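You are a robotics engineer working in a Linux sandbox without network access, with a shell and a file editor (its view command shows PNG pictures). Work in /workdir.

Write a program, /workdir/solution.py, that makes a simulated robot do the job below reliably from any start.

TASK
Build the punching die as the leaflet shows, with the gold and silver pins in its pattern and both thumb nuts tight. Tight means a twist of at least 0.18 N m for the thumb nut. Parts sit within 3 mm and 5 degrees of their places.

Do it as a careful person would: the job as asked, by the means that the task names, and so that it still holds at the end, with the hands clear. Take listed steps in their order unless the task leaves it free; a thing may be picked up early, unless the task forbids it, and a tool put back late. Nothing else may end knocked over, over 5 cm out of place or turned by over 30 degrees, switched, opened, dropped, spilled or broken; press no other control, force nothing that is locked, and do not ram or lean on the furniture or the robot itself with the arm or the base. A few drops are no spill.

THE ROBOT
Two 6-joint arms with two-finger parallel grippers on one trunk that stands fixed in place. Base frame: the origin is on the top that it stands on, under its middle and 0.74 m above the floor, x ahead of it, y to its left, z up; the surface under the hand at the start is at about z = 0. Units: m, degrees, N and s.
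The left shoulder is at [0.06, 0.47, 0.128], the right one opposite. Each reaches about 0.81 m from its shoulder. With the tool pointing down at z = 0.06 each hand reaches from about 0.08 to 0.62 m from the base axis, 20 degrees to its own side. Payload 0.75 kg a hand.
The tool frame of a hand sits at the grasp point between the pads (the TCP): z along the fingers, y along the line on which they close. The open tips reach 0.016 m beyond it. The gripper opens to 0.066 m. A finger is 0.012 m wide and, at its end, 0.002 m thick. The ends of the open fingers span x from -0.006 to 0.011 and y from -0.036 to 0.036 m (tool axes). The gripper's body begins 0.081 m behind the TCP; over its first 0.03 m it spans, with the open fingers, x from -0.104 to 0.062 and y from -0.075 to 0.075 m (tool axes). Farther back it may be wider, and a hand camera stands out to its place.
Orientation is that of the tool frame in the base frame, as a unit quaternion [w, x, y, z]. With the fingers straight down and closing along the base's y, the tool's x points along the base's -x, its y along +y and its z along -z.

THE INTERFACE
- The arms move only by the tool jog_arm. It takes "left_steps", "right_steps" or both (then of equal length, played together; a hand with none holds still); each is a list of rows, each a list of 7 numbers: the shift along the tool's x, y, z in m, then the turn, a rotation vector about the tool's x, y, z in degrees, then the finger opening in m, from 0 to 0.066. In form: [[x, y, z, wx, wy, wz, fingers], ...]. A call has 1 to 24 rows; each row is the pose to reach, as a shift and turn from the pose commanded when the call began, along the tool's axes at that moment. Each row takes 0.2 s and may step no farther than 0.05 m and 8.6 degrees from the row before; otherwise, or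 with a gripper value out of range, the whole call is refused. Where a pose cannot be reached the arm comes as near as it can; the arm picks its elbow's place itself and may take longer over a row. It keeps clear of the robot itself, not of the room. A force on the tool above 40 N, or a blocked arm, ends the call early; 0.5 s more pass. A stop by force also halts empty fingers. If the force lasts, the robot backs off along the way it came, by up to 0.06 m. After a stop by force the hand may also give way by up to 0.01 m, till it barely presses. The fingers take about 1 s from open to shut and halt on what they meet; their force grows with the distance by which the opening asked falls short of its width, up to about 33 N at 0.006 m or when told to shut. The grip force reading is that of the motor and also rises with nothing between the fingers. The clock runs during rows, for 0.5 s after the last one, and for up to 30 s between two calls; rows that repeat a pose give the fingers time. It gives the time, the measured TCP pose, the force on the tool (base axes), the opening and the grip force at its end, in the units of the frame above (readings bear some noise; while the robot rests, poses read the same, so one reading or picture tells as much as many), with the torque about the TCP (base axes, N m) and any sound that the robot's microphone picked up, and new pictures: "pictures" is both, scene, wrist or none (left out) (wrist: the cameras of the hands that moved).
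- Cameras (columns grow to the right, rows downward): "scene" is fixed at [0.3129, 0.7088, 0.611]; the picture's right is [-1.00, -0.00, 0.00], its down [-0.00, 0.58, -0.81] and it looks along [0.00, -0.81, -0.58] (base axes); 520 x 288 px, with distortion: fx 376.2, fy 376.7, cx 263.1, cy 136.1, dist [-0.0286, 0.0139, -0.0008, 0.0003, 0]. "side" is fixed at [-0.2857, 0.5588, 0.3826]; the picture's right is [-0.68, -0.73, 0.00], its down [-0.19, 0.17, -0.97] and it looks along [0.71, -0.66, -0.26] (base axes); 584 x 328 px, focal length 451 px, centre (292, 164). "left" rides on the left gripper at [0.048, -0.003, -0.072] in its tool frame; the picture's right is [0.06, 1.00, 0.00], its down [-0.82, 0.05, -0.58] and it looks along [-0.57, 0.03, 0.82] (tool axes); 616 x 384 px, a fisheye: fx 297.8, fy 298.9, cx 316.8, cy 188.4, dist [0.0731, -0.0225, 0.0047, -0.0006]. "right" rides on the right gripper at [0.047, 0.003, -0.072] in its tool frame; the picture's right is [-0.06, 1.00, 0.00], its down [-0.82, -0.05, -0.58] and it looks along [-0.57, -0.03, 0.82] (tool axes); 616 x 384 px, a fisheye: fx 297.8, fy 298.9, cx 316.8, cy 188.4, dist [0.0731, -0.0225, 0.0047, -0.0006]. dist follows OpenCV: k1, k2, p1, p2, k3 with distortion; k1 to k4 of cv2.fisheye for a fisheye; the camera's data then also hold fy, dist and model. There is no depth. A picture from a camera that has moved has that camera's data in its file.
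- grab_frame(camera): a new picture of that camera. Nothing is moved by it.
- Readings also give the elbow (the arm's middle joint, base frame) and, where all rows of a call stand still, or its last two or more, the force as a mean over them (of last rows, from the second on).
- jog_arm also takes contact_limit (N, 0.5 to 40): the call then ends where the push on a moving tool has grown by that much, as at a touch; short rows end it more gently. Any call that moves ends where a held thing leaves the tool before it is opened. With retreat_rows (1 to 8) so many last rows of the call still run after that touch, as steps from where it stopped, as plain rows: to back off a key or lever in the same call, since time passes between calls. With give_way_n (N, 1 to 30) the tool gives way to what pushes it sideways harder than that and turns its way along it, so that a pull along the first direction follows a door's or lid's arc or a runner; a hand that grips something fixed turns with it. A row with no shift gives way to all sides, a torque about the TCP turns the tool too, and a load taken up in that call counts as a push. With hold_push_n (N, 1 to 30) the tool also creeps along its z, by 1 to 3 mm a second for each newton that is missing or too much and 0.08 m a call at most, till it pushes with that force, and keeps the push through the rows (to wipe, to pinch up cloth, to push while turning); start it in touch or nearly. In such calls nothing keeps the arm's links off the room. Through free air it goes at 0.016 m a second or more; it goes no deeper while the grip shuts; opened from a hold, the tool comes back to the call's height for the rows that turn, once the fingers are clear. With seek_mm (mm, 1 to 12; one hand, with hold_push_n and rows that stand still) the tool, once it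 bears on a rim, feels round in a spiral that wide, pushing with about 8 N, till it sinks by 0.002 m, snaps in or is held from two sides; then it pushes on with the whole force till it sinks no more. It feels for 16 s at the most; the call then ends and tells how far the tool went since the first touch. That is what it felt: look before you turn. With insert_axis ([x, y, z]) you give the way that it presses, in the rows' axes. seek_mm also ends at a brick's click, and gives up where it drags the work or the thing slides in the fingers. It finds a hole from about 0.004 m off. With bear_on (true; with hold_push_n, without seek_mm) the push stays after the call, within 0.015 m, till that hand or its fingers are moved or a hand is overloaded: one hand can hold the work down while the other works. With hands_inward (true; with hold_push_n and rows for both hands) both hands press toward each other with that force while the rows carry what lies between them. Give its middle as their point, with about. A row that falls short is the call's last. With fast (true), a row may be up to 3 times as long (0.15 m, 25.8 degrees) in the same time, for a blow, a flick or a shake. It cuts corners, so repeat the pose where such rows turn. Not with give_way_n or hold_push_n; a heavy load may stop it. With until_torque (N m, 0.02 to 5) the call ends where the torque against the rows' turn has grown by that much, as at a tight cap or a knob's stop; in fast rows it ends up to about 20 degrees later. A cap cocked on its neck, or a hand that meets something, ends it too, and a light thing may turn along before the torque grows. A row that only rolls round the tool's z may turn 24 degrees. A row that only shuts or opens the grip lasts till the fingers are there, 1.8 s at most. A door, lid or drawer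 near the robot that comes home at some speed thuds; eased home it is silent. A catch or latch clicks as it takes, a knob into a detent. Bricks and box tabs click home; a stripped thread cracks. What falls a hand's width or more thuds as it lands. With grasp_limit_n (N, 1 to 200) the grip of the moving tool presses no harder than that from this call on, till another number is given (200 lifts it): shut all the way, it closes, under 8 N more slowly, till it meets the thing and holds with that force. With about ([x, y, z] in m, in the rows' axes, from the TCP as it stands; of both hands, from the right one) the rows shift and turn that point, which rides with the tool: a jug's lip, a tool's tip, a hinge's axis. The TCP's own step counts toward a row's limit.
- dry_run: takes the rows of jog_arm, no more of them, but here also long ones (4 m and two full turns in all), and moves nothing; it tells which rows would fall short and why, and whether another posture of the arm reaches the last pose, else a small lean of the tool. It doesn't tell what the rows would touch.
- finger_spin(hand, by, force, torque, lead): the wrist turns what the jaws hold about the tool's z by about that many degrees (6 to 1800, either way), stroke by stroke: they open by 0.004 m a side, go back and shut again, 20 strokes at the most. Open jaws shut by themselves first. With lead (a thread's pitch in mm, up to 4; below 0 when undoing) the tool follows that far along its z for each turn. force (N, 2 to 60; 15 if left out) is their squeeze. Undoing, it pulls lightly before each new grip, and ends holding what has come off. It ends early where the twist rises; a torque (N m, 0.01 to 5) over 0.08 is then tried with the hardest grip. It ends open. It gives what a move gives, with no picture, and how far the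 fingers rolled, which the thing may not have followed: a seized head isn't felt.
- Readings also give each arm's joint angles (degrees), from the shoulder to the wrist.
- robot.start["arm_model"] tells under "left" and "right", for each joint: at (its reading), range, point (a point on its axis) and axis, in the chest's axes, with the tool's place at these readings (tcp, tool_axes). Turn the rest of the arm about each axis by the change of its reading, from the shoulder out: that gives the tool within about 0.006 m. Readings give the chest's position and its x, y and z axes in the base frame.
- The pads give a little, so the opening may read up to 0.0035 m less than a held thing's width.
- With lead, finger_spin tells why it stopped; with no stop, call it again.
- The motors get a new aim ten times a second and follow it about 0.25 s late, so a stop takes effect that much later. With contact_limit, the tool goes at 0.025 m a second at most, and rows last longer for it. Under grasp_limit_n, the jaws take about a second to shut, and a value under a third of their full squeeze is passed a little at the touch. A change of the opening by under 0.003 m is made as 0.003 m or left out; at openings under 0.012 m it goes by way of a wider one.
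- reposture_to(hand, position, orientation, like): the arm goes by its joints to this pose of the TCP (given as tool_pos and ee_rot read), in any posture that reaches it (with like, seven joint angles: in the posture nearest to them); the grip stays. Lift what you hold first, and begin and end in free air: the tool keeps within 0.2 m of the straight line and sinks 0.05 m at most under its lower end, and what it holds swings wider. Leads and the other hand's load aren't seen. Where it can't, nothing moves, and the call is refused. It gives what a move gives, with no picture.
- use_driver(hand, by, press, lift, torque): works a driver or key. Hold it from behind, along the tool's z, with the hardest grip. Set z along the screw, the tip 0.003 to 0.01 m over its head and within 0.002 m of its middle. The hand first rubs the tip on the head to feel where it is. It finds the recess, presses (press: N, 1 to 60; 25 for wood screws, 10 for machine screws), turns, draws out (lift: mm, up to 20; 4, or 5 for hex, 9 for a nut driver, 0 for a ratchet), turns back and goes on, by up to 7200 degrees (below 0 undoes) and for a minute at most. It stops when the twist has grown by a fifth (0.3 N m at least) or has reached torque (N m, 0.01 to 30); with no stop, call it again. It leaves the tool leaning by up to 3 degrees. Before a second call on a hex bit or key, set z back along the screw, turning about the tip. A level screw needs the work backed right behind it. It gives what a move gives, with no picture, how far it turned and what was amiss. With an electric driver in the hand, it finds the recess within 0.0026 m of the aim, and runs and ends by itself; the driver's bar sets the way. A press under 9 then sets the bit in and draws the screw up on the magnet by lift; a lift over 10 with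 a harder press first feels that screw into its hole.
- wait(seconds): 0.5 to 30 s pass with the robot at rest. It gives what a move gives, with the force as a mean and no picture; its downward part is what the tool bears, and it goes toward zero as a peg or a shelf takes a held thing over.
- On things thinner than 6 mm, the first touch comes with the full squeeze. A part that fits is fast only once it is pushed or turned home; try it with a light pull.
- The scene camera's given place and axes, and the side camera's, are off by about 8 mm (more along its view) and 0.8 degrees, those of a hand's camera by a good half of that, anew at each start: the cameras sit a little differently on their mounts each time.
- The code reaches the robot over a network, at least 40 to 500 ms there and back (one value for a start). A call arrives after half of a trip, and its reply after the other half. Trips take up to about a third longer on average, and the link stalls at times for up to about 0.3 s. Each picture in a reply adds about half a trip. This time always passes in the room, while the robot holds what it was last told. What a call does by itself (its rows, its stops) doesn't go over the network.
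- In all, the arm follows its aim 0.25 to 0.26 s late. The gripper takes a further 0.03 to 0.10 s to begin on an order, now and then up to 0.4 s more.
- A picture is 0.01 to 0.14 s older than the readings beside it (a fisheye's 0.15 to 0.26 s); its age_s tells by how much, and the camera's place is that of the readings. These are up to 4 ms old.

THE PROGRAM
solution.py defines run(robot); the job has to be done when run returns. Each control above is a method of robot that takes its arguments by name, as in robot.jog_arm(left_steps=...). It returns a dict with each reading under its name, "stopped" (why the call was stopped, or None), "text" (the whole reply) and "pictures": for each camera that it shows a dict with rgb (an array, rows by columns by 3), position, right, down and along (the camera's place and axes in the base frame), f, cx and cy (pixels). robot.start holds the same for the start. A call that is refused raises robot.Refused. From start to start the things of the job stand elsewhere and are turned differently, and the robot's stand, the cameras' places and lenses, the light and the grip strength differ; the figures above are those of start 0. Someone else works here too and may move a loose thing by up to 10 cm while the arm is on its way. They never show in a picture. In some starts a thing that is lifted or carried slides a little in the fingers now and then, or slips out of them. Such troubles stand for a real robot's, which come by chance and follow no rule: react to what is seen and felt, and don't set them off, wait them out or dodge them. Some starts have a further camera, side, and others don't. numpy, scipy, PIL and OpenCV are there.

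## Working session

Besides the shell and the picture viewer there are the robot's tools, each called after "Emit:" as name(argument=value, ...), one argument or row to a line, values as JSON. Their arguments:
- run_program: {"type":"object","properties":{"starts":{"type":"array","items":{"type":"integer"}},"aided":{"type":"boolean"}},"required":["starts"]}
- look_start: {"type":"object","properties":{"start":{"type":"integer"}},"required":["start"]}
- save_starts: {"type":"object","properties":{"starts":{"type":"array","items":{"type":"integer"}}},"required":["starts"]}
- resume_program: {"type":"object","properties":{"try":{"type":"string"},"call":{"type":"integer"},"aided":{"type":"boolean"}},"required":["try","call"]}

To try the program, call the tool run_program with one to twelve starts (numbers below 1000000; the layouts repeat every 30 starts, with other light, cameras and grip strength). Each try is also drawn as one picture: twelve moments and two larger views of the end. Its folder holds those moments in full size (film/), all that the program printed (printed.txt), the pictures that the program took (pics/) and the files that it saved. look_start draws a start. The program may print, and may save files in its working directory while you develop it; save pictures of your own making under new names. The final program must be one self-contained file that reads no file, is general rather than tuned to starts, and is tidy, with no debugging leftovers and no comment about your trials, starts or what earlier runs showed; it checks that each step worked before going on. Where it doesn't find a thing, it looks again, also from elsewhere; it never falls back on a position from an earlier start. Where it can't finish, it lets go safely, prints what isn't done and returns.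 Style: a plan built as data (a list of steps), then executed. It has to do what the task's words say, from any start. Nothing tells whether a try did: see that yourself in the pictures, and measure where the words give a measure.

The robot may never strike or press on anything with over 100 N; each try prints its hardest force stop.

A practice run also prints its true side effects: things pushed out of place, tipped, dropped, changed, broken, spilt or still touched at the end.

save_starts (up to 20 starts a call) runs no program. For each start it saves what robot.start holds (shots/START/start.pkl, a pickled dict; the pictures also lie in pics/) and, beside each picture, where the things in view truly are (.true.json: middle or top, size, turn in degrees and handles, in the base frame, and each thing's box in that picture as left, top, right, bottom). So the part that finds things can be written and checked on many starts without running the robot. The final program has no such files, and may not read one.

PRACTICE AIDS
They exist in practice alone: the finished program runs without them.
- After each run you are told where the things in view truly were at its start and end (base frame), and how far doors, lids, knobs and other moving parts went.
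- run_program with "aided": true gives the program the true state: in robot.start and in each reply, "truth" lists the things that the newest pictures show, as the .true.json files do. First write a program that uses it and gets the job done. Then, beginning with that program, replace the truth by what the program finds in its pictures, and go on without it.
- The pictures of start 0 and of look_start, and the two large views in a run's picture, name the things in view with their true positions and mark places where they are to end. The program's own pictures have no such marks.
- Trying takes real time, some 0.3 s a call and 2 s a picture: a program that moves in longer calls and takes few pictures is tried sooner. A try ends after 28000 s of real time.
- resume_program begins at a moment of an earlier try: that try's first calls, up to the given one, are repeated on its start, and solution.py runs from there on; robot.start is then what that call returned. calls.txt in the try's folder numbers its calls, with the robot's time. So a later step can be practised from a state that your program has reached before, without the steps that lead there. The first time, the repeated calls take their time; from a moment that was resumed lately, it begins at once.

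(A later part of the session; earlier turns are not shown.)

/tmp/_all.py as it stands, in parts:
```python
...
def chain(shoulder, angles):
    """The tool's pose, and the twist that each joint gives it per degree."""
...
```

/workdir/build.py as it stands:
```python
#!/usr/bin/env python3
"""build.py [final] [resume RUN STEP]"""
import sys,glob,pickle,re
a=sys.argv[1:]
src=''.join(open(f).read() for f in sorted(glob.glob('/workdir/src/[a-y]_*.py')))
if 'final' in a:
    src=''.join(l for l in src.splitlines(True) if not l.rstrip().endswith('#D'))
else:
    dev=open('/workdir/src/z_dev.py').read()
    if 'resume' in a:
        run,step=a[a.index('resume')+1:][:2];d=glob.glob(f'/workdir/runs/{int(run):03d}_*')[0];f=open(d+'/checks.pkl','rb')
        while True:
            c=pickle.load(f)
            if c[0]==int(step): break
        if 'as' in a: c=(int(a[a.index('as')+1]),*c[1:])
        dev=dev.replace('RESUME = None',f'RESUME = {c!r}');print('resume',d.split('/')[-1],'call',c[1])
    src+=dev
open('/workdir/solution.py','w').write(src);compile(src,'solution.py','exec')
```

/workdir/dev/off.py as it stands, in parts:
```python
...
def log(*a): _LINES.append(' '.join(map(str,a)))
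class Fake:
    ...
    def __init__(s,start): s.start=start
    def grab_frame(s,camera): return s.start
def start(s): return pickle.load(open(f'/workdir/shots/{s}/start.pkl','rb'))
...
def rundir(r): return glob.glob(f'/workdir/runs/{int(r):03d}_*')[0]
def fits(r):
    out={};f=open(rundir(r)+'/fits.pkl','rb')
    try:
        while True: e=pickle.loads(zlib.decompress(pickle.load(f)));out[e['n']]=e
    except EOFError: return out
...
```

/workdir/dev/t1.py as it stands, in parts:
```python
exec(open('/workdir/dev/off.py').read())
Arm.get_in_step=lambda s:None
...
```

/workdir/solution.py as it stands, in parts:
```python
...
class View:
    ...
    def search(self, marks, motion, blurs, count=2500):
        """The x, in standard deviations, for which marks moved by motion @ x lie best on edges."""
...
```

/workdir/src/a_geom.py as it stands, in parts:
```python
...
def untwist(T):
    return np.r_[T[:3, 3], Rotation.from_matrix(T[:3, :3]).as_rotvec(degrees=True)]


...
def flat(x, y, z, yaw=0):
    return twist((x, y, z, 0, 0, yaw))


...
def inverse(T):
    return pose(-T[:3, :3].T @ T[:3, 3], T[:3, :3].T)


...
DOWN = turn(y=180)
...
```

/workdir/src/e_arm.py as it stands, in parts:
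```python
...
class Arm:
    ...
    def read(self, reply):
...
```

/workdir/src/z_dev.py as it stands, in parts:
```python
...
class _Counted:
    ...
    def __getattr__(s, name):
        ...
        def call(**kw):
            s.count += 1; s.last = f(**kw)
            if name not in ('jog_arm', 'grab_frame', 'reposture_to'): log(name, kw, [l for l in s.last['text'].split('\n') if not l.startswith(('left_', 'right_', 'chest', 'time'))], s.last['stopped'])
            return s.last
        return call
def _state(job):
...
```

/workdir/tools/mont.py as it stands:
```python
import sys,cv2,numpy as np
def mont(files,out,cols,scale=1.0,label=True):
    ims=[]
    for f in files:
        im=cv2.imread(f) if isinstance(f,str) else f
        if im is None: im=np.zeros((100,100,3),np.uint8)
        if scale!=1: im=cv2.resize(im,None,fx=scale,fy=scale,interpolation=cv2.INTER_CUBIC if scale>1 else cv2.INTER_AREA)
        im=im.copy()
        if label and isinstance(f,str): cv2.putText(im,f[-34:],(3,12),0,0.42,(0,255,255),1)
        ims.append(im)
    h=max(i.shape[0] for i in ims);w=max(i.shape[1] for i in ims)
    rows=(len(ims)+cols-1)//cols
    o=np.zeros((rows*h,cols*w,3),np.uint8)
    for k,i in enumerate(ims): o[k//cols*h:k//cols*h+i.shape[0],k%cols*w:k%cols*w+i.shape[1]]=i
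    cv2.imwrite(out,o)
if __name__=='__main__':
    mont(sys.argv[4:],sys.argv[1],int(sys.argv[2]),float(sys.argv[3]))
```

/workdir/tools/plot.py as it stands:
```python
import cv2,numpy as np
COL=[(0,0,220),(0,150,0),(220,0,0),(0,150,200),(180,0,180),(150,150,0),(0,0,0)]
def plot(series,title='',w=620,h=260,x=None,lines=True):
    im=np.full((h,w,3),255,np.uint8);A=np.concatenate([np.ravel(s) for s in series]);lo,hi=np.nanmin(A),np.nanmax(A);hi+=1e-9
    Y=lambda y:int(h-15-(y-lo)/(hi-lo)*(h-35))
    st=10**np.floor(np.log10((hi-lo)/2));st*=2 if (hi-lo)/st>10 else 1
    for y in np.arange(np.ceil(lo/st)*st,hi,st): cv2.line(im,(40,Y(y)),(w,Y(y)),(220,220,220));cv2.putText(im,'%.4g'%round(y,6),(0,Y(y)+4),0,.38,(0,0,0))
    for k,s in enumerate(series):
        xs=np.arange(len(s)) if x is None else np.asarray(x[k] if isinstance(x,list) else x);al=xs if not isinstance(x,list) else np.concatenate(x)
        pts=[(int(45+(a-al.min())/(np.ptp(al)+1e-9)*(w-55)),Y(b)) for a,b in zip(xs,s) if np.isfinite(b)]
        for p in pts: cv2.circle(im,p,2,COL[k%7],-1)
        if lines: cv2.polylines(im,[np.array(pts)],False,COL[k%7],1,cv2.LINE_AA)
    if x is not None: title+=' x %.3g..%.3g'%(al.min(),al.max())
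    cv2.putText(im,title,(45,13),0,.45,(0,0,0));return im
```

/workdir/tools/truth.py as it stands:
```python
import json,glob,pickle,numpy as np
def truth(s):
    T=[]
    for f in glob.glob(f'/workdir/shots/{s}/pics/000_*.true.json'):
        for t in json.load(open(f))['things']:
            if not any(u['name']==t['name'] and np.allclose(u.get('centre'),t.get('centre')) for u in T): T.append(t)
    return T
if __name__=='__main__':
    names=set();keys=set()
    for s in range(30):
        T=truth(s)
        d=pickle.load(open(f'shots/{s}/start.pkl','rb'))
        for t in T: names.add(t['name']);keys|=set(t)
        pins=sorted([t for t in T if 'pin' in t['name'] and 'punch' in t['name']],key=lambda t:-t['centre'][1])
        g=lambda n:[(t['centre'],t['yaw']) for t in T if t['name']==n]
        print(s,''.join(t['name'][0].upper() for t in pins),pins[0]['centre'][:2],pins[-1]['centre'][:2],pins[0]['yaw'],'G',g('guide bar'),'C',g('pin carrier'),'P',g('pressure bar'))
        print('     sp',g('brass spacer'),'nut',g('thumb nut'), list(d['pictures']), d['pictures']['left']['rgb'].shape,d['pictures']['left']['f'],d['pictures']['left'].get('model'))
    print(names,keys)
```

Emit:
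run_program(
  starts=[10,0],
)

```text
start 10: the program ran to its end; ended at 1 s after 2 calls; force stops 0; side effects: none; picture: runs/009_start10/film.png
truly, at the start (base frame, m): guide bar middle [0.268, -0.259, 0.019], turned -6.0 degrees; pin carrier middle [0.257, -0.366, 0.016], turned -6.0 degrees; pressure bar middle [0.263, -0.314, 0.016], turned -6.0 degrees; long punch pin middle [0.453, 0.07, 0.032], turned -105.0 degrees; short punch pin middle [0.462, 0.105, 0.03], turned -105.0 degrees; long punch pin middle [0.444, 0.035, 0.032], turned -105.0 degrees; short punch pin middle [0.435, 0.0, 0.03], turned -105.0 degrees; short punch pin middle [0.407, -0.104, 0.03], turned -105.0 degrees; long punch pin middle [0.425, -0.035, 0.032], turned -105.0 degrees; short punch pin middle [0.398, -0.139, 0.03], turned -105.0 degrees; long punch pin middle [0.416, -0.069, 0.032], turned -105.0 degrees; brass spacer middle [0.281, 0.241, 0.021], turned -90.0 degrees; urethane buffer middle [0.341, 0.241, 0.02], turned -90.0 degrees; brass spacer middle [0.281, 0.181, 0.021], turned -90.0 degrees; urethane buffer middle [0.341, 0.181, 0.02], turned -90.0 degrees; thumb nut middle [0.401, 0.241, 0.017], turned 90.0 degrees
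truly, at the end (base frame, m): guide bar middle [0.268, -0.259, 0.019], turned -6.0 degrees; pin carrier middle [0.257, -0.366, 0.016], turned -6.0 degrees; pressure bar middle [0.263, -0.314, 0.016], turned -6.0 degrees; long punch pin middle [0.453, 0.07, 0.032], turned -105.0 degrees; short punch pin middle [0.462, 0.105, 0.03], turned -105.0 degrees; long punch pin middle [0.444, 0.035, 0.032], turned -105.0 degrees; short punch pin middle [0.435, 0.0, 0.03], turned -105.0 degrees; short punch pin middle [0.407, -0.104, 0.03], turned -105.0 degrees; long punch pin middle [0.425, -0.035, 0.032], turned -105.0 degrees; short punch pin middle [0.398, -0.139, 0.03], turned -105.0 degrees; long punch pin middle [0.416, -0.069, 0.032], turned -105.0 degrees; brass spacer middle [0.281, 0.241, 0.021], turned -90.0 degrees; urethane buffer middle [0.341, 0.241, 0.02], turned -90.0 degrees; brass spacer middle [0.281, 0.181, 0.021], turned -90.0 degrees; urethane buffer middle [0.341, 0.181, 0.02], turned -90.0 degrees; thumb nut middle [0.401, 0.241, 0.017], turned 90.0 degrees
failed at 0 ('wake', 'left') KeyError('left_ee_rot')

start 0: the program ran to its end; ended at 2 s after 2 calls; force stops 0; side effects: none; picture: runs/009_start0/film.png
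truly, at the start (base frame, m): guide bar middle [0.398, -0.254, 0.019], turned 13.0 degrees; pin carrier middle [0.423, -0.359, 0.016], turned 13.0 degrees; pressure bar middle [0.411, -0.307, 0.016], turned 13.0 degrees; long punch pin middle [0.442, 0.046, 0.032], turned -85.0 degrees; short punch pin middle [0.439, 0.082, 0.03], turned -85.0 degrees; long punch pin middle [0.445, 0.01, 0.032], turned -85.0 degrees; short punch pin middle [0.448, -0.026, 0.03], turned -85.0 degrees; short punch pin middle [0.456, -0.133, 0.03], turned -85.0 degrees; long punch pin middle [0.451, -0.062, 0.032], turned -85.0 degrees; short punch pin middle [0.459, -0.169, 0.03], turned -85.0 degrees; long punch pin middle [0.454, -0.098, 0.032], turned -85.0 degrees; brass spacer middle [0.353, 0.231, 0.021], turned -84.0 degrees; urethane buffer middle [0.413, 0.237, 0.02], turned -84.0 degrees; brass spacer middle [0.359, 0.172, 0.021], turned -84.0 degrees; urethane buffer middle [0.419, 0.178, 0.02], turned -84.0 degrees; thumb nut middle [0.473, 0.243, 0.017], turned 96.0 degrees
truly, at the end (base frame, m): guide bar middle [0.398, -0.254, 0.019], turned 13.0 degrees; pin carrier middle [0.423, -0.359, 0.016], turned 13.0 degrees; pressure bar middle [0.411, -0.307, 0.016], turned 13.0 degrees; long punch pin middle [0.442, 0.046, 0.032], turned -85.0 degrees; short punch pin middle [0.439, 0.082, 0.03], turned -85.0 degrees; long punch pin middle [0.445, 0.01, 0.032], turned -85.0 degrees; short punch pin middle [0.448, -0.026, 0.03], turned -85.0 degrees; short punch pin middle [0.456, -0.133, 0.03], turned -85.0 degrees; long punch pin middle [0.451, -0.062, 0.032], turned -85.0 degrees; short punch pin middle [0.459, -0.169, 0.03], turned -85.0 degrees; long punch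 pin middle [0.454, -0.098, 0.032], turned -85.0 degrees; brass spacer middle [0.353, 0.231, 0.021], turned -84.0 degrees; urethane buffer middle [0.413, 0.237, 0.02], turned -84.0 degrees; brass spacer middle [0.359, 0.172, 0.021], turned -84.0 degrees; urethane buffer middle [0.419, 0.178, 0.02], turned -84.0 degrees; thumb nut middle [0.473, 0.243, 0.017], turned 96.0 degrees
failed at 0 ('wake', 'left') KeyError('left_ee_rot')
```

```bash
cd /workdir; ls runs; cut -c1-200 runs/009*/log.txt | head -150
```

```text
003_start7
004_start0
005_start0
006_start10
007_start10
008_start10
009_start0
009_start10
[0] STEP 0 ('wake', 'left') t 0.0 real 0.0
[2] Traceback (most recent call last):
  File "solution.py", line 1036, in run
    getattr(job, step[0])(*step[1:])
    ~~~~~~~~~~~~~~~~~~~~~^^^^^^^^^^^
  File "solution.py", line 851, in wake
    if not self.match(arm.view(), [fingers], 0.5):
                      ~~~~~~~~^^
  File "solution.py", line 739, in view
    picture = self.read(self.robot.grab_frame(camera=self.name))['pictures'][self.name]
              ~~~~~~~~~^^^^^^^^^^^^^^^^^^^^^^^^^^^^^^^^^^^^^^^^^
  File "solution.py", line 600, in read
    w, x, y, z = reply[self.name + '_ee_rot']
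                 ~~~~~^^^^^^^^^^^^^^^^^^^^^^^
KeyError: 'left_ee_rot'

[0] STEP 0 ('wake', 'left') t 0.0 real 0.0
[2] Traceback (most recent call last):
  File "solution.py", line 1036, in run
    getattr(job, step[0])(*step[1:])
    ~~~~~~~~~~~~~~~~~~~~~^^^^^^^^^^^
  File "solution.py", line 851, in wake
    if not self.match(arm.view(), [fingers], 0.5):
                      ~~~~~~~~^^
  File "solution.py", line 739, in view
    picture = self.read(self.robot.grab_frame(camera=self.name))['pictures'][self.name]
              ~~~~~~~~~^^^^^^^^^^^^^^^^^^^^^^^^^^^^^^^^^^^^^^^^^
  File "solution.py", line 600, in read
    w, x, y, z = reply[self.name + '_ee_rot']
                 ~~~~~^^^^^^^^^^^^^^^^^^^^^^^
KeyError: 'left_ee_rot'
```

```bash
cd /workdir && wc -l src/* && python3 - <<'E'
s=open('src/e_arm.py').read()
s=s.replace("""        picture = self.read(self.robot.grab_frame(camera=self.name))['pictures'][self.name]
""","""        still = {self.name + '_steps': [[0, 0, 0, 0, 0, 0, float(self.grip) / 1000]]}
        picture = self.read(self.robot.jog_arm(**still, pictures='wrist'))['pictures'][self.name]
""")
open('src/e_arm.py','w').write(s)
s=open('dev/off.py').read()
s=s.replace("def grab_frame(s,camera): return s.start","def jog_arm(s,**k): return s.start")
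open('dev/off.py','w').write(s)
E
./build.py
```

```text
  110 src/a_geom.py
  196 src/b_shape.py
  222 src/c_map.py
   46 src/d_kit.py
  184 src/e_arm.py
  221 src/f_job.py
   62 src/z_dev.py
 1041 total
```

Emit:
run_program(
  starts=[10],
)

```text
start 10: the program ran to its end; ended at 128 s after 65 calls; force stops 0; side effects: none; picture: runs/010_start10/film.png
truly, at the start (base frame, m): guide bar middle [0.268, -0.259, 0.019], turned -6.0 degrees; pin carrier middle [0.257, -0.366, 0.016], turned -6.0 degrees; pressure bar middle [0.263, -0.314, 0.016], turned -6.0 degrees; long punch pin middle [0.453, 0.07, 0.032], turned -105.0 degrees; short punch pin middle [0.462, 0.105, 0.03], turned -105.0 degrees; long punch pin middle [0.444, 0.035, 0.032], turned -105.0 degrees; short punch pin middle [0.435, 0.0, 0.03], turned -105.0 degrees; short punch pin middle [0.407, -0.104, 0.03], turned -105.0 degrees; long punch pin middle [0.425, -0.035, 0.032], turned -105.0 degrees; short punch pin middle [0.398, -0.139, 0.03], turned -105.0 degrees; long punch pin middle [0.416, -0.069, 0.032], turned -105.0 degrees; brass spacer middle [0.281, 0.241, 0.021], turned -90.0 degrees; urethane buffer middle [0.341, 0.241, 0.02], turned -90.0 degrees; brass spacer middle [0.281, 0.181, 0.021], turned -90.0 degrees; urethane buffer middle [0.341, 0.181, 0.02], turned -90.0 degrees; thumb nut middle [0.401, 0.241, 0.017], turned 90.0 degrees
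truly, at the end (base frame, m): guide bar middle [0.268, -0.259, 0.019], turned -6.0 degrees; pin carrier middle [0.257, -0.366, 0.016], turned -6.0 degrees; pressure bar middle [0.263, -0.314, 0.016], turned -6.0 degrees; long punch pin middle [0.453, 0.07, 0.032], turned -105.0 degrees; short punch pin middle [0.462, 0.105, 0.03], turned -105.0 degrees; long punch pin middle [0.444, 0.035, 0.032], turned -105.0 degrees; short punch pin middle [0.435, 0.0, 0.03], turned -105.0 degrees; short punch pin middle [0.407, -0.104, 0.03], turned -105.0 degrees; long punch pin middle [0.425, -0.035, 0.032], turned -105.0 degrees; short punch pin middle [0.398, -0.139, 0.03], turned -105.0 degrees; long punch pin middle [0.416, -0.069, 0.032], turned -105.0 degrees; brass spacer middle [0.297, 0.097, 0.021], turned -98.0 degrees; urethane buffer middle [0.341, 0.241, 0.02], turned -90.0 degrees; brass spacer middle [0.174, 0.018, 0.003], turned -121.0 degrees; urethane buffer middle [0.341, 0.181, 0.02], turned -90.0 degrees; thumb nut middle [0.401, 0.241, 0.017], turned 90.0 degrees
failed at 12 ('hand_over', 'right spacer') Trouble('a place is beyond the reach of the left arm')
```

```bash
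cd /workdir; cut -c1-200 runs/010*/log.txt | head -190
```

```text
[0] STEP 0 ('wake', 'left') t 0.0 real 0.0
[2]  fit#1 fingers:0.99 prior 2.0 n 180
[2] STEP 1 ('wake', 'right') t 1.9 real 1.91
[4]  fit#2 fingers:0.98 prior 2.3 n 180
[4] STEP 2 ('find', 'right', 'die') t 4.2 real 3.91
[7]  fit#3 die:0.95 prior 1.1 n 622
[7] STEP 3 ('find', 'right', 'guide bar', 1) t 10.9 real 8.77
[9]  fit#4 guide bar:0.96 prior 0.6 n 384
[9] STEP 4 ('find', 'right', 'pin carrier', 1) t 17.9 real 14.6
[11]  fit#5 pin carrier:0.45 prior 1.3 n 391
[11]  fit#6 pin carrier:0.64 prior 0.7 n 243
[11]  fit#7 pin carrier:0.56 prior 2.4 n 269
[11] STEP 5 ('find', 'right', 'pressure bar', 1) t 20.9 real 17.69
[13]  fit#8 pressure bar:0.99 prior 1.2 n 254
[13] STEP 6 ('find', 'right', 'rack', 2) t 24.0 real 21.12
[15]  fit#9 rack:0.86 pin 1:0.87 pin 2:0.91 pin 3:0.91 pin 4:0.84 pin 5:0.84 pin 6:0.80 pin 7:0.86 pin 8:0.86 prior 1.9 n 929
[15] STEP 7 ('find', 'left', 'die') t 30.6 real 26.63
[18]  fit#10 die:0.75 prior 1.7 n 646
[18]  fit#11 die:0.67 prior 4.5 n 624
[18]  fit#12 die:0.59 prior 2.9 n 646
[18] STEP 8 ('find', 'left', 'tray', 1) t 40.4 real 34.12
[20]  fit#13 tray:0.88 left spacer:0.83 right spacer:0.83 left buffer:0.93 right buffer:0.94 left nut:0.73 right nut:0.72 prior 1.4 n 704
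[20] STEP 9 ('pick', 'left', 'left spacer') t 44.5 real 38.14
[22]  fit#14 tray:0.69 left spacer:0.75 right spacer:0.84 left buffer:0.83 right buffer:0.76 left nut:0.73 right nut:0.82 prior 2.3 n 561
[23]   settle [0.37 0.22 0.9 ] [ 0.01  0.14 -0.02]
[25]  fit#15 tray:0.64 left spacer:0.63 right buffer:0.67 right nut:0.81 prior 1.3 n 342
[25]   settle [ 0.7  -0.19  0.48] [-0.04  0.03  0.05]
[25]      step [ 0.   -0.09 -0.    0.13 -0.12 -0.12]
[26]   settle [-0.68 -0.79 -0.4 ] [-0.06  0.29  0.08]
[26]      step [ 0.    0.    0.   -0.35  0.    0.14]
[27]   settle [-0.4   0.05 -0.57] [0.08 0.36 0.04]
[28] grip 23.5 [-0.43 -0.04 -0.88 -0.03 -0.25  0.04]
[30]  fit#16 left spacer:0.67 prior 1.0 n 78
[30] held [ 0.03  0.06  0.69  0.12 -0.67 -0.04] 23.5
[30] STEP 10 ('fit_on', 'left', 'left spacer', 121.9, 92, 18) t 61.7 real 52.52
[32]  fit#17 die:0.88 prior 1.3 n 217
[32]  fit#18 left spacer:0.75 prior 0.9 n 78
[32] at [ 0.35 -0.73 23.98  0.77  0.22  0.31] w 23.5
[33]   settle [ 0.8   0.74 -0.42] [-0.33 -0.18 -0.11]
[33]      step [0.   0.07 0.   0.29 0.   0.  ]
[34]   settle [0.5  0.37 1.63] [-0.59 -0.17 -0.11]
[34]      step [ 0.   -0.2   0.    0.16  0.    0.  ]
[35]   settle [ 0.05 -0.1   1.2 ] [-0.79 -0.05 -0.11]
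[36]  fit#19 die:0.88 prior 1.0 n 169
[36]  fit#20 left spacer:0.77 prior 0.7 n 78
[36] at [-0.1  -0.04  1.92  1.31  0.53  0.14] w 23.5
[36]   settle [0.11 0.01 1.08] [-1.4  -0.19 -0.14]
[36]      step [ 0.   -0.16  0.    0.    0.    0.18]
[37]   settle [-0.    0.26  0.6 ] [-1.24 -0.15 -0.14]
[38]  fit#21 die:0.92 prior 0.9 n 174
[38]  fit#22 left spacer:0.75 prior 0.4 n 78
[38] at [ 0.2  -0.3   2.63  1.43  0.53  0.15] w 23.5
[38]   settle [-0.12  0.34  0.37] [-1.51 -0.16 -0.15]
[38]      step [0.   0.   0.   0.   0.   0.19]
[39]   settle [-0.11  0.75  0.09] [-1.41 -0.22  0.42]
[39]      step [ 0.    0.    0.    0.08  0.18 -0.43]
[40]   settle [ 0.3   0.01 -0.04] [-1.57 -0.26  0.16]
[40]      step [ 0.   -0.    0.    0.07  0.   -0.18]
[41]   settle [ 0.2   0.01 -0.14] [-1.57 -0.26  0.16]
[42] dipped [-0.42  0.06 -5.4   2.13  1.42 -0.18]
[43]  fit#23 die:0.91 prior 1.1 n 168
[43]  fit#24 left spacer:0.75 prior 0.4 n 79
[43] at [-0.06  0.16 -5.53  2.45  1.54 -0.14] w 23.5
[44] low [ -0.09   0.42 -71.37   0.14   0.46  -0.04]
[45] seated [ -0.37   0.38 -73.65   0.19   0.69  -0.05]
[46]  fit#25 die:0.91 prior 0.8 n 168
[46]  fit#26 left spacer:0.70 prior 1.1 n 68
[46] at [ -0.17   0.63 -73.49  -0.     0.54  -0.06] w 23.1
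[49]  fit#27 die:0.92 left spacer:0.77 prior 1.6 n 319
[49] STEP 11 ('pick', 'left', 'right spacer') t 93.0 real 82.73
[51]  fit#28 tray:0.69 right spacer:0.69 left buffer:0.77 right buffer:0.67 left nut:0.80 prior 2.3 n 404
[52]   settle [0.14 0.45 0.44] [ 0.09 -0.26 -0.1 ]
[54]  fit#29 tray:0.94 right spacer:0.76 left buffer:0.96 left nut:0.70 prior 1.9 n 294
[54]   settle [ 0.91  0.07 -0.84] [ 0.15 -0.15 -0.01]
[54]      step [ 0.    0.13  0.    0.25 -0.2  -0.13]
[55]   settle [-0.63 -0.18  0.34] [-0.04  0.22 -0.01]
[55]      step [ 0.    0.    0.   -0.2   0.    0.12]
[56]   settle [0.42 0.03 0.13] [-0.01 -0.19 -0.11]
[57] grip 23.3 [ 0.01 -0.27  0.03  0.    0.06 -0.01]
[59]  fit#30 right spacer:0.70 prior 0.7 n 79
[59] held [-0.56  0.11  0.08 -0.02  0.43  0.02] 23.3
[59] STEP 12 ('hand_over', 'right spacer') t 108.6 real 95.93
[62]  fit#31 die:0.79 left spacer:0.91 prior 1.2 n 354
[64] down [172.44  19.37 117.6   12.36   5.02 -14.03]
[65] Traceback (most recent call last):
  File "solution.py", line 1037, in run
    getattr(job, step[0])(*step[1:])
    ~~~~~~~~~~~~~~~~~~~~~^^^^^^^^^^^
  File "solution.py", line 954, in hand_over
    arm.slide(shift(z=40) @ arm.hand.pose())
    ~~~~~~~~~^^^^^^^^^^^^^^^^^^^^^^^^^^^^^^^
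  File "solution.py", line 672, in slide
    return self.follow(self.straight(self.hand.pose(), goal, pace), free)
                       ~~~~~~~~~~~~~^^^^^^^^^^^^^^^^^^^^^^^^^^^^^^
  File "solution.py", line 668, in straight
    raise Trouble(f'a place is beyond the reach of the {self.name} arm')
<run_path>.Trouble: a place is beyond the reach of the left arm
```

```bash
cd /workdir; cat runs/010*/calls.txt | tail -8; python3 - <<'E'
exec(open('/workdir/dev/off.py').read())
M=pickle.load(open(rundir(10)+'/moves.pkl','rb'))
S=np.array([60,470,128.])
for m in M[-6:]:
    print(m['call'],m['t'],len(m['rows']),'before',m['before'],'told',m['rows'][-1],'after',m['after'],chain(S,m['rows'][-1])[0][:3,3],chain(S,m['after'])[0][:3,3],m['F'])
E
```

```text
58 107.6 s jog_arm
59 108.6 s jog_arm
60 113.0 s jog_arm
61 114.3 s jog_arm
62 115.3 s jog_arm
63 121.2 s jog_arm
64 126.2 s jog_arm
65 127.7 s jog_arm
58 107.6 7 before [-53.04  11.54 114.13  -1.31  52.47   4.71] told [-53.01   5.2  109.96  -1.31  59.99   4.65] after [-53.16   7.45 110.38  -1.19  60.31   4.28] [282.41 168.1   94.56] [278.8 171.9  77.8] [0.8, -0.3, -2.7]
60 113.0 24 before [-53.2    7.4  110.35  -1.14  60.29   4.32] told [-77.5   31.6   82.06  -1.43  63.84  -4.05] after [-76.62  24.87  70.96  -1.51  81.86  -3.68] [162.   -10.75  32.16] [167.6  -4.7 144.9] [-1.8, 5.6, -2.8]
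61 114.3 2 before [-76.62  24.87  70.96  -1.51  81.86  -3.68] told [-77.5   32.28  82.6   -1.43  62.62  -4.05] after [-76.71  25.28  71.07  -1.39  80.84  -3.7 ] [162.05 -10.76  23.82] [168.   -7.9 141. ] [0.7, -1.3, 1.8]
63 121.2 24 before [-76.68  25.32  71.07  -1.46  80.88  -3.66] told [-76.75  33.08  70.75  -1.46  80.81  -3.75] after [-75.83  30.52  52.43  -1.67 101.19  -3.43] [167.17  -6.92  75.9 ] [173.7  -3.5 193.6] [-0.2, 1.2, 0.4]
64 126.2 21 before [-75.83  30.52  52.43  -1.67 101.19  -3.43] told [-76.75  40.09  70.75  -1.46  80.81  -3.75] after [-75.91  33.75  59.25  -1.48  98.15  -3.39] [164.88   2.83  16.62] [171.2   6.  132.5] [-0.6, 0.8, 0.7]
65 127.7 4 before [-75.91  33.75  59.25  -1.48  98.15  -3.39] told [-75.97  32.64  58.93  -1.47  98.07  -3.47] after [-75.31  40.43  23.76  -1.73 124.67  -3.48] [171.02   4.71 143.18] [176.7   5.3 250.8] [-2.5, 10.0, -6.3]
```

View /workdir/runs/010_start10/film.png

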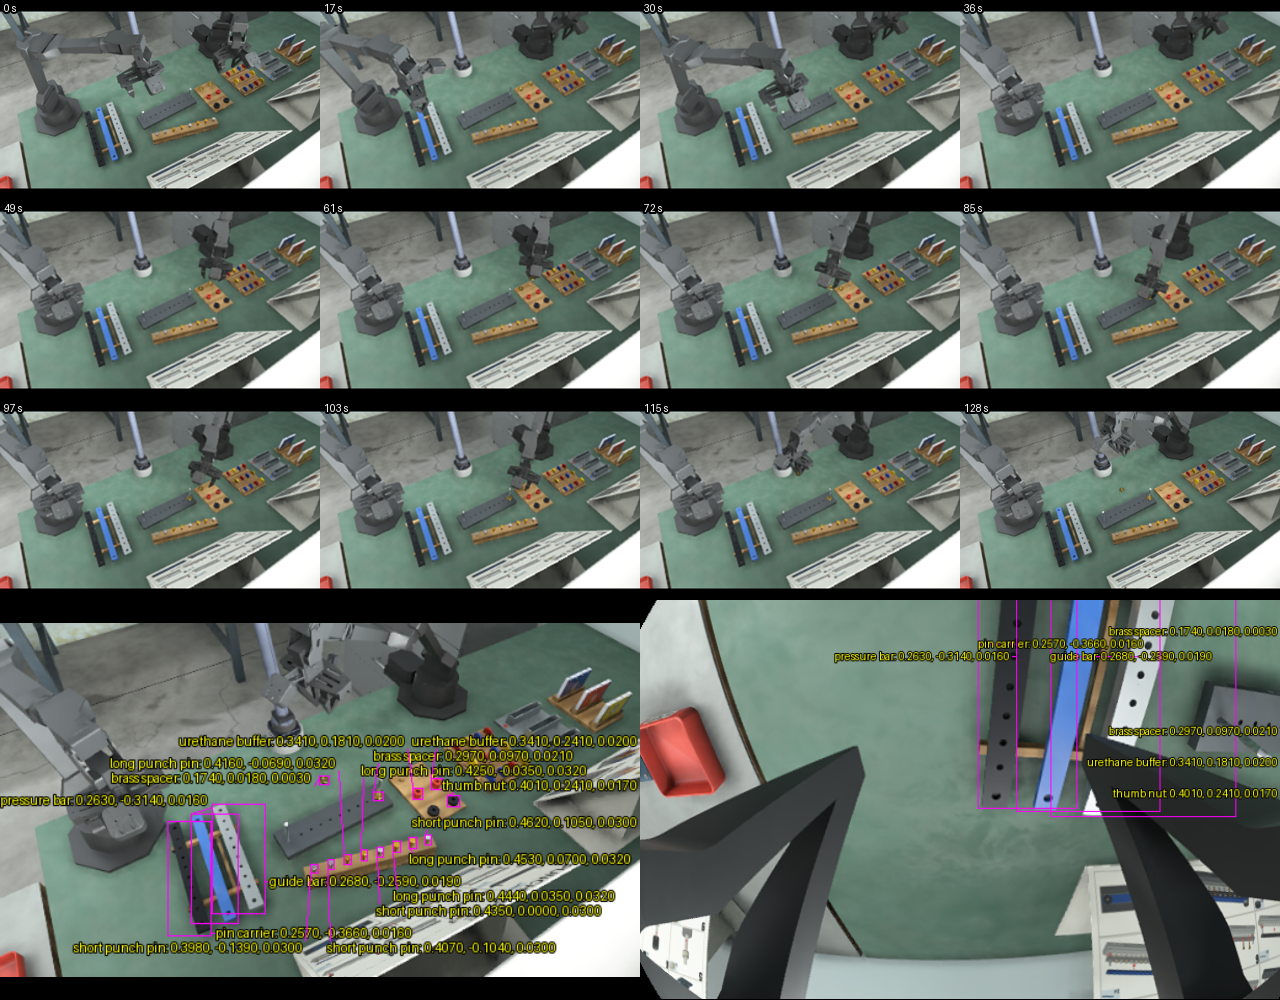

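```bash
cd /workdir; python3 - <<'E'
exec(open('/workdir/dev/off.py').read())
M=pickle.load(open(rundir(10)+'/moves.pkl','rb'))
print([(m['call'],m['w']) for m in M[-8:]])
print([(m['call'],len(m['rows']),round(m['t']-p['t'],1)) for p,m in zip(M,M[1:]) if m['call']==p['call']+1])
E
python3 - <<'E'
s=open('/workdir/src/z_dev.py').read()
s=s.replace("""            if name not in ('jog_arm', 'grab_frame', 'reposture_to'): log(name, kw, [l for l in s.last['text'].split('\\n') if not l.startswith(('left_', 'right_', 'chest', 'time'))], s.last['stopped'])
""","""            extra = [l for l in s.last['text'].split('\\n') if l and not l.startswith(('left_', 'right_', 'chest', 'time', 'left joints', 'right joints'))]
            if extra or name not in ('jog_arm', 'reposture_to'): log('TEXT', name, {k: v for k, v in kw.items() if 'steps' not in k}, extra, s.last['stopped'])
""")
open('/workdir/src/z_dev.py','w').write(s)
E
./build.py resume 10 12
```

```text
[(56, 35.9), (57, 23.3), (58, 23.3), (60, 23.3), (61, 23.3), (63, 23.3), (64, 23.3), (65, 34.4)]
[(6, 5, 1.8), (17, 15, 3.8), (24, 2, 1.2), (27, 2, 1.2), (28, 2, 1.2), (29, 7, 2.2), (34, 2, 1.3), (35, 2, 1.2), (40, 2, 1.2), (41, 2, 1.2), (42, 5, 1.8), (45, 3, 1.4), (48, 12, 3.2), (53, 2, 1.2), (56, 2, 1.1), (57, 2, 1.2), (58, 7, 2.2), (61, 2, 1.3), (64, 21, 5.0), (65, 4, 1.5)]
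resume 010_start10 call 59
```

Emit:
resume_program(
  try="010_start10",
  call=59,
)

```text
start 10: the program ran to its end; ended at 128 s after 6 calls; force stops 0; side effects: none; picture: runs/011_start10/film.png
truly, at the start (base frame, m): guide bar middle [0.268, -0.259, 0.019], turned -6.0 degrees; pin carrier middle [0.257, -0.366, 0.016], turned -6.0 degrees; pressure bar middle [0.263, -0.314, 0.016], turned -6.0 degrees; long punch pin middle [0.453, 0.07, 0.032], turned -105.0 degrees; short punch pin middle [0.462, 0.105, 0.03], turned -105.0 degrees; long punch pin middle [0.444, 0.035, 0.032], turned -105.0 degrees; short punch pin middle [0.435, 0.0, 0.03], turned -105.0 degrees; short punch pin middle [0.407, -0.104, 0.03], turned -105.0 degrees; long punch pin middle [0.425, -0.035, 0.032], turned -105.0 degrees; short punch pin middle [0.398, -0.139, 0.03], turned -105.0 degrees; long punch pin middle [0.416, -0.069, 0.032], turned -105.0 degrees; brass spacer middle [0.281, 0.241, 0.021], turned -90.0 degrees; urethane buffer middle [0.341, 0.241, 0.02], turned -90.0 degrees; brass spacer middle [0.281, 0.181, 0.021], turned -90.0 degrees; urethane buffer middle [0.341, 0.181, 0.02], turned -90.0 degrees; thumb nut middle [0.401, 0.241, 0.017], turned 90.0 degrees
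truly, at the end (base frame, m): guide bar middle [0.268, -0.259, 0.019], turned -6.0 degrees; pin carrier middle [0.257, -0.366, 0.016], turned -6.0 degrees; pressure bar middle [0.263, -0.314, 0.016], turned -6.0 degrees; long punch pin middle [0.453, 0.07, 0.032], turned -105.0 degrees; short punch pin middle [0.462, 0.105, 0.03], turned -105.0 degrees; long punch pin middle [0.444, 0.035, 0.032], turned -105.0 degrees; short punch pin middle [0.435, 0.0, 0.03], turned -105.0 degrees; short punch pin middle [0.407, -0.104, 0.03], turned -105.0 degrees; long punch pin middle [0.425, -0.035, 0.032], turned -105.0 degrees; short punch pin middle [0.398, -0.139, 0.03], turned -105.0 degrees; long punch pin middle [0.416, -0.069, 0.032], turned -105.0 degrees; brass spacer middle [0.297, 0.097, 0.021], turned -98.0 degrees; urethane buffer middle [0.341, 0.241, 0.02], turned -90.0 degrees; brass spacer middle [0.184, 0.0, 0.003], turned -122.0 degrees; urethane buffer middle [0.341, 0.181, 0.02], turned -90.0 degrees; thumb nut middle [0.401, 0.241, 0.017], turned 90.0 degrees
failed at 12 ('hand_over', 'right spacer') Trouble('a place is beyond the reach of the left arm')
```

```bash
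cd /workdir; ls runs | tail -2; cut -c1-400 runs/011*/log.txt | head -40; ls runs/011*/pics; tail -8 runs/011*/calls.txt
```

```text
010_start10
011_start10
[59] STEP 12 ('hand_over', 'right spacer') t 108.6 real 0.01
[60] TEXT jog_arm {'pictures': 'none'} ["left hand out of reach, approached as far as the arm can: row 17 (row 17: the arm would meet the robot's body; short by 0.009 m and 1.0 degrees)"] None
[62]  fit#1 die:0.81 left spacer:0.92 prior 1.3 n 357
[64] down [172.95  19.22 116.86  12.97   5.02 -13.83]
[65] TEXT jog_arm {'pictures': 'none'} ['left hand out of reach, approached as far as the arm can: row 3 (row 3: joint 5 at its end (1 is at the shoulder); short by 0.008 m and 0.0 degrees)', 'heard: thud'] None
[65] Traceback (most recent call last):
  File "solution.py", line 1038, in run
    getattr(job, step[0])(*step[1:])
    ~~~~~~~~~~~~~~~~~~~~~^^^^^^^^^^^
  File "solution.py", line 954, in hand_over
    arm.slide(shift(z=40) @ arm.hand.pose())
    ~~~~~~~~~^^^^^^^^^^^^^^^^^^^^^^^^^^^^^^^
  File "solution.py", line 672, in slide
    return self.follow(self.straight(self.hand.pose(), goal, pace), free)
                       ~~~~~~~~~~~~~^^^^^^^^^^^^^^^^^^^^^^^^^^^^^^
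  File "solution.py", line 668, in straight
    raise Trouble(f'a place is beyond the reach of the {self.name} arm')
<run_path>.Trouble: a place is beyond the reach of the left arm

076_left.json
076_left.png
080_left.json
080_left.png
58 107.6 s jog_arm
59 108.6 s jog_arm
60 113.0 s jog_arm
61 114.2 s jog_arm
62 115.2 s jog_arm
63 121.1 s jog_arm
64 126.1 s jog_arm
65 127.5 s jog_arm
```

```bash
cd /workdir; cat > dev/e6.py <<'E'
import re
def run(robot):
    f=open('out.txt','w')
    for h,sd in (('left',1),('right',-1)):
      for yaw in (-75,0,-150,-40):
        T0=flat(300,120*sd,200,yaw*sd)@DOWN;x,y,z,w=Rotation.from_matrix(T0[:3,:3]).as_quat().tolist()
        robot.reposture_to(hand=h,position=(T0[:3,3]/1000).tolist(),orientation=[w,x,y,z])
        for Y in (100,0,-50):
            out=[]
            for Z in (20,90,160,230):
                xs=np.arange(300,70,-10);rows=[]
                for X in xs:
                    m=untwist(inverse(T0)@flat(X,Y*sd,Z,yaw*sd)@DOWN);rows.append([*(m[:3]/1000).tolist(),*m[3:].tolist(),0.066])
                t=robot.dry_run(**{h+'_steps':rows});t=t['text'] if isinstance(t,dict) else t
                m=re.search(r"row (\d+): the arm would meet",t)
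                out.append(int(xs[int(m.group(1))-1]) if m else t[:0]+('reach' if 'short' in t else 'ok'))
                if Y==0 and Z==160 and yaw==-75: print(t,file=f)
            print(h,yaw,Y,out,file=f)
E
cat src/a_geom.py dev/e6.py > solution.py
```

```text
(no output)
```

Emit:
run_program(
  starts=[10],
)

```text
start 10: the program ran to its end; ended at 47 s after 104 calls; force stops 0; side effects: none; picture: runs/012_start10/film.png
truly, at the start (base frame, m): guide bar middle [0.268, -0.259, 0.019], turned -6.0 degrees; pin carrier middle [0.257, -0.366, 0.016], turned -6.0 degrees; pressure bar middle [0.263, -0.314, 0.016], turned -6.0 degrees; long punch pin middle [0.453, 0.07, 0.032], turned -105.0 degrees; short punch pin middle [0.462, 0.105, 0.03], turned -105.0 degrees; long punch pin middle [0.444, 0.035, 0.032], turned -105.0 degrees; short punch pin middle [0.435, 0.0, 0.03], turned -105.0 degrees; short punch pin middle [0.407, -0.104, 0.03], turned -105.0 degrees; long punch pin middle [0.425, -0.035, 0.032], turned -105.0 degrees; short punch pin middle [0.398, -0.139, 0.03], turned -105.0 degrees; long punch pin middle [0.416, -0.069, 0.032], turned -105.0 degrees; brass spacer middle [0.281, 0.241, 0.021], turned -90.0 degrees; urethane buffer middle [0.341, 0.241, 0.02], turned -90.0 degrees; brass spacer middle [0.281, 0.181, 0.021], turned -90.0 degrees; urethane buffer middle [0.341, 0.181, 0.02], turned -90.0 degrees; thumb nut middle [0.401, 0.241, 0.017], turned 90.0 degrees
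truly, at the end (base frame, m): guide bar middle [0.268, -0.259, 0.019], turned -6.0 degrees; pin carrier middle [0.257, -0.366, 0.016], turned -6.0 degrees; pressure bar middle [0.263, -0.314, 0.016], turned -6.0 degrees; long punch pin middle [0.453, 0.07, 0.032], turned -105.0 degrees; short punch pin middle [0.462, 0.105, 0.03], turned -105.0 degrees; long punch pin middle [0.444, 0.035, 0.032], turned -105.0 degrees; short punch pin middle [0.435, 0.0, 0.03], turned -105.0 degrees; short punch pin middle [0.407, -0.104, 0.03], turned -105.0 degrees; long punch pin middle [0.425, -0.035, 0.032], turned -105.0 degrees; short punch pin middle [0.398, -0.139, 0.03], turned -105.0 degrees; long punch pin middle [0.416, -0.069, 0.032], turned -105.0 degrees; brass spacer middle [0.281, 0.241, 0.021], turned -90.0 degrees; urethane buffer middle [0.341, 0.241, 0.02], turned -90.0 degrees; brass spacer middle [0.281, 0.181, 0.021], turned -90.0 degrees; urethane buffer middle [0.341, 0.181, 0.02], turned -90.0 degrees; thumb nut middle [0.401, 0.241, 0.017], turned 90.0 degrees
```

```bash
cd /workdir; cut -c1-600 runs/012*/out.txt
```

```text
left -75 100 [140, 140, 140, 140]
left hand would fall short: row 15, 16, 17, 18, 19, 20, 21, 22, 23 (row 15: the arm would meet the robot's body; short by 0.012 m and 0.0 degrees; no clear posture reaches the last pose from here; it does with the tool turned by [-8.0, 29.0, 0.0] degrees about the base axes)
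left -75 0 [160, 160, 160, 160]
left -75 -50 [170, 170, 'reach', 'reach']
left 0 100 [140, 140, 140, 140]
left 0 0 [160, 160, 160, 160]
left 0 -50 [170, 170, 'reach', 'reach']
left -150 100 [140, 140, 140, 140]
left -150 0 [160, 160, 160, 160]
left -150 -50 [170, 170, 'reach', 'reach']
left -40 100 [140, 140, 140, 140]
left -40 0 [160, 160, 160, 160]
left -40 -50 [170, 170, 'reach', 'reach']
right -75 100 [140, 140, 140, 140]
right hand would fall short: row 15, 16, 17, 18, 19, 20, 21, 22, 23 (row 15: the arm would meet the robot's body; short by 0.012 m and 0.0 degrees; no clear posture reaches the last pose from here; it does with the tool turned by [8.0, 29.0, 0.0] degrees about the base axes)
right -75 0 [160, 160, 160, 300]
right -75 -50 [300, 300, 'reach', 300]
right 0 100 [140, 140, 140, 140]
right 0 0 [160, 160, 160, 'reach']
right 0 -50 [300, 300, 'reach', 'reach']
right -150 100 [140, 140, 140, 140]
right -150 0 [160, 160, 160, 'reach']
right -150 -50 [300, 300, 'reach', 'reach']
right -40 100 [140, 140, 140, 140]
right -40 0 [160, 160, 160, 'reach']
right -40 -50 [300, 300, 'reach', 'reach']
```

```bash
cd /workdir; python3 - <<'E'
exec(open('/workdir/dev/off.py').read())
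M=pickle.load(open(rundir(10)+'/moves.pkl','rb'))
prev=None
for m in M[:-5]:
    if 'way' in m and m['hand']=='left': print(m['call'],len(m['rows']),'want',m['goal']-m['before'],'err',m['after']-m['goal'],'creep',m['before']-prev['after'] if prev else '')
    if m['hand']=='left': prev=m
print(m['leads'])
F=fits(10);ims=[]
print(sorted(os.listdir(rundir(10)+'/pics'))[:60:2],[e['call'] for e in F.values()])
E
```

```text
5 13 want [ 19.69 -40.31  43.4   -0.03  -3.74  19.69] err [-0.08 -1.23  0.01 -0.02 -0.01  0.15] creep 
17 15 want [-36.03  38.36 -53.26   0.    16.14 -36.26] err [-0.07 -0.47  0.43  0.21 -0.09 -0.14] creep [0. 0. 0. 0. 0. 0.]
19 7 want [  0.25 -18.71  27.08  -1.28 -10.02   0.4 ] err [ 0.05 -0.49 -0.09 -0.04  0.21  0.24] creep [ 0.01 -0.01 -0.   -0.06 -0.08 -0.01]
21 16 want [ 10.64  14.86  23.6    0.   -37.87  53.31] err [ 0.19 -0.03  0.12 -0.19 -0.14  0.53] creep [ 0.07 -0.17  0.26 -0.06 -0.18  0.06]
23 4 want [-0.12  2.71  1.39  0.   -4.32 -0.52] err [-0.14  0.03  0.17  0.12 -0.31 -0.22] creep [ 0.03  0.07 -0.02 -0.06  0.06  0.06]
24 2 want [ 0.14  0.87  0.37 -0.12 -1.14  0.23] err [-0.14  0.04  0.17  0.09 -0.3  -0.18] creep [0. 0. 0. 0. 0. 0.]
26 2 want [ 0.   -0.09  0.    0.13 -0.12 -0.12] err [ 0.12 -0.04 -0.04  0.13  0.13  0.12] creep [-0.04  0.08 -0.03  0.08  0.11 -0.08]
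27 2 want [ 0.    0.    0.   -0.35  0.    0.14] err [-0.11 -0.05  0.02  0.29 -0.12 -0.24] creep [0. 0. 0. 0. 0. 0.]
29 7 want [ 0.   -4.6  -3.43  0.    8.03  0.  ] err [ 0.15 -0.48 -0.08 -0.18  0.32  0.13] creep [0. 0. 0. 0. 0. 0.]
31 13 want [-11.69  19.16 -37.56   0.31  19.77   3.21] err [-0.11  0.02  0.08  0.23  0.07 -0.21] creep [ 0.05 -0.07  0.   -0.07 -0.08  0.08]
33 4 want [ 0.23  0.27  3.5  -0.41 -4.47  0.63] err [-0.15  0.33 -0.39  0.03  0.43 -0.27] creep [-0.    0.04 -0.08  0.    0.04 -0.  ]
34 2 want [0.   0.07 0.   0.29 0.   0.  ] err [-0.01  0.16  0.06 -0.14 -0.08 -0.05] creep [0. 0. 0. 0. 0. 0.]
35 2 want [ 0.   -0.2   0.    0.16  0.    0.  ] err [-0.02  0.23 -0.13  0.05  0.21 -0.08] creep [0. 0. 0. 0. 0. 0.]
37 2 want [ 0.   -0.16  0.    0.    0.    0.18] err [ 0.02  0.07  0.03 -0.05 -0.1  -0.15] creep [ 0.01 -0.09  0.08  0.06 -0.09 -0.  ]
39 2 want [0.   0.   0.   0.   0.   0.19] err [ 0.02  0.02 -0.08 -0.11  0.02  0.42] creep [-0.    0.02 -0.11  0.    0.09 -0.  ]
40 2 want [ 0.    0.    0.    0.08  0.18 -0.43] err [-0.02 -0.06  0.06 -0.03 -0.03  0.15] creep [0. 0. 0. 0. 0. 0.]
41 2 want [ 0.    0.    0.    0.07  0.   -0.18] err [ 0.01  0.   -0.03 -0.07  0.02  0.19] creep [0. 0. 0. 0. 0. 0.]
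42 5 want [0.   1.17 0.   0.   0.   0.  ] err [ 0.01 -0.03 -0.04 -0.05 -0.08  0.04] creep [0. 0. 0. 0. 0. 0.]
44 15 want [  0.32   2.81   8.82  -0.79 -14.44   0.51] err [ 0.17  0.34 -0.26 -0.25  0.36  0.32] creep [ 0.    0.01  0.02 -0.   -0.03  0.  ]
45 3 want [0.   0.41 0.   0.   0.   0.  ] err [ 0.03 -0.11 -0.01 -0.13 -0.09  0.1 ] creep [0. 0. 0. 0. 0. 0.]
48 12 want [ 0.   -5.63 -7.54  0.07 13.17 -0.22] err [ 0.14  0.2  -0.04 -0.17  0.19  0.03] creep [0. 0. 0. 0. 0. 0.]
50 12 want [  4.29  -9.61  24.8    1.13 -15.06   4.03] err [ 0.14 -0.08  0.1   0.24 -0.13  0.15] creep [ 0.02 -0.06 -0.02 -0.05 -0.07  0.04]
52 4 want [-0.25  2.24  1.56 -0.07 -3.78 -0.43] err [ 0.1   0.14 -0.11 -0.35  0.05  0.18] creep [ 0.01  0.06 -0.01 -0.05  0.06  0.04]
53 2 want [-0.1   0.65  0.62  0.32 -1.36 -0.18] err [ 0.03 -0.08  0.11 -0.23 -0.15  0.09] creep [0. 0. 0. 0. 0. 0.]
55 2 want [ 0.    0.13  0.    0.25 -0.2  -0.13] err [-0.03  0.07 -0.02  0.26 -0.06 -0.2 ] creep [-0.01 -0.01  0.09 -0.   -0.08 -0.  ]
56 2 want [ 0.    0.    0.   -0.2   0.    0.12] err [ 0.06  0.04 -0.1  -0.24  0.29  0.09] creep [0. 0. 0. 0. 0. 0.]
58 7 want [ 0.   -4.08 -3.23  0.    7.31  0.  ] err [-0.12 -0.01 -0.52  0.12  0.53 -0.43] creep [0. 0. 0. 0. 0. 0.]
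[[-0.08 -2.26 -0.94 -0.1  -0.17 -0.21]
 [ 0.14 -0.14  0.12  0.1   0.21  0.09]]
['000_left.json', '000_right.json', '000_scene.json', '000_side.json', '002_left.json', '004_right.json', '008_right.json', '011_right.json', '013_right.json', '016_right.json', '019_right.json', '023_left.json', '026_left.json', '029_left.json', '032_left.json', '039_left.json', '041_left.json', '046_left.json', '049_left.json', '055_left.json', '059_left.json', '063_left.json', '065_left.json', '069_left.json', '075_left.json', '079_left.json'] [2, 4, 7, 9, 11, 11, 11, 13, 15, 18, 18, 18, 20, 22, 25, 30, 32, 32, 36, 36, 38, 38, 43, 43, 46, 46, 49, 51, 54, 59, 62]
```

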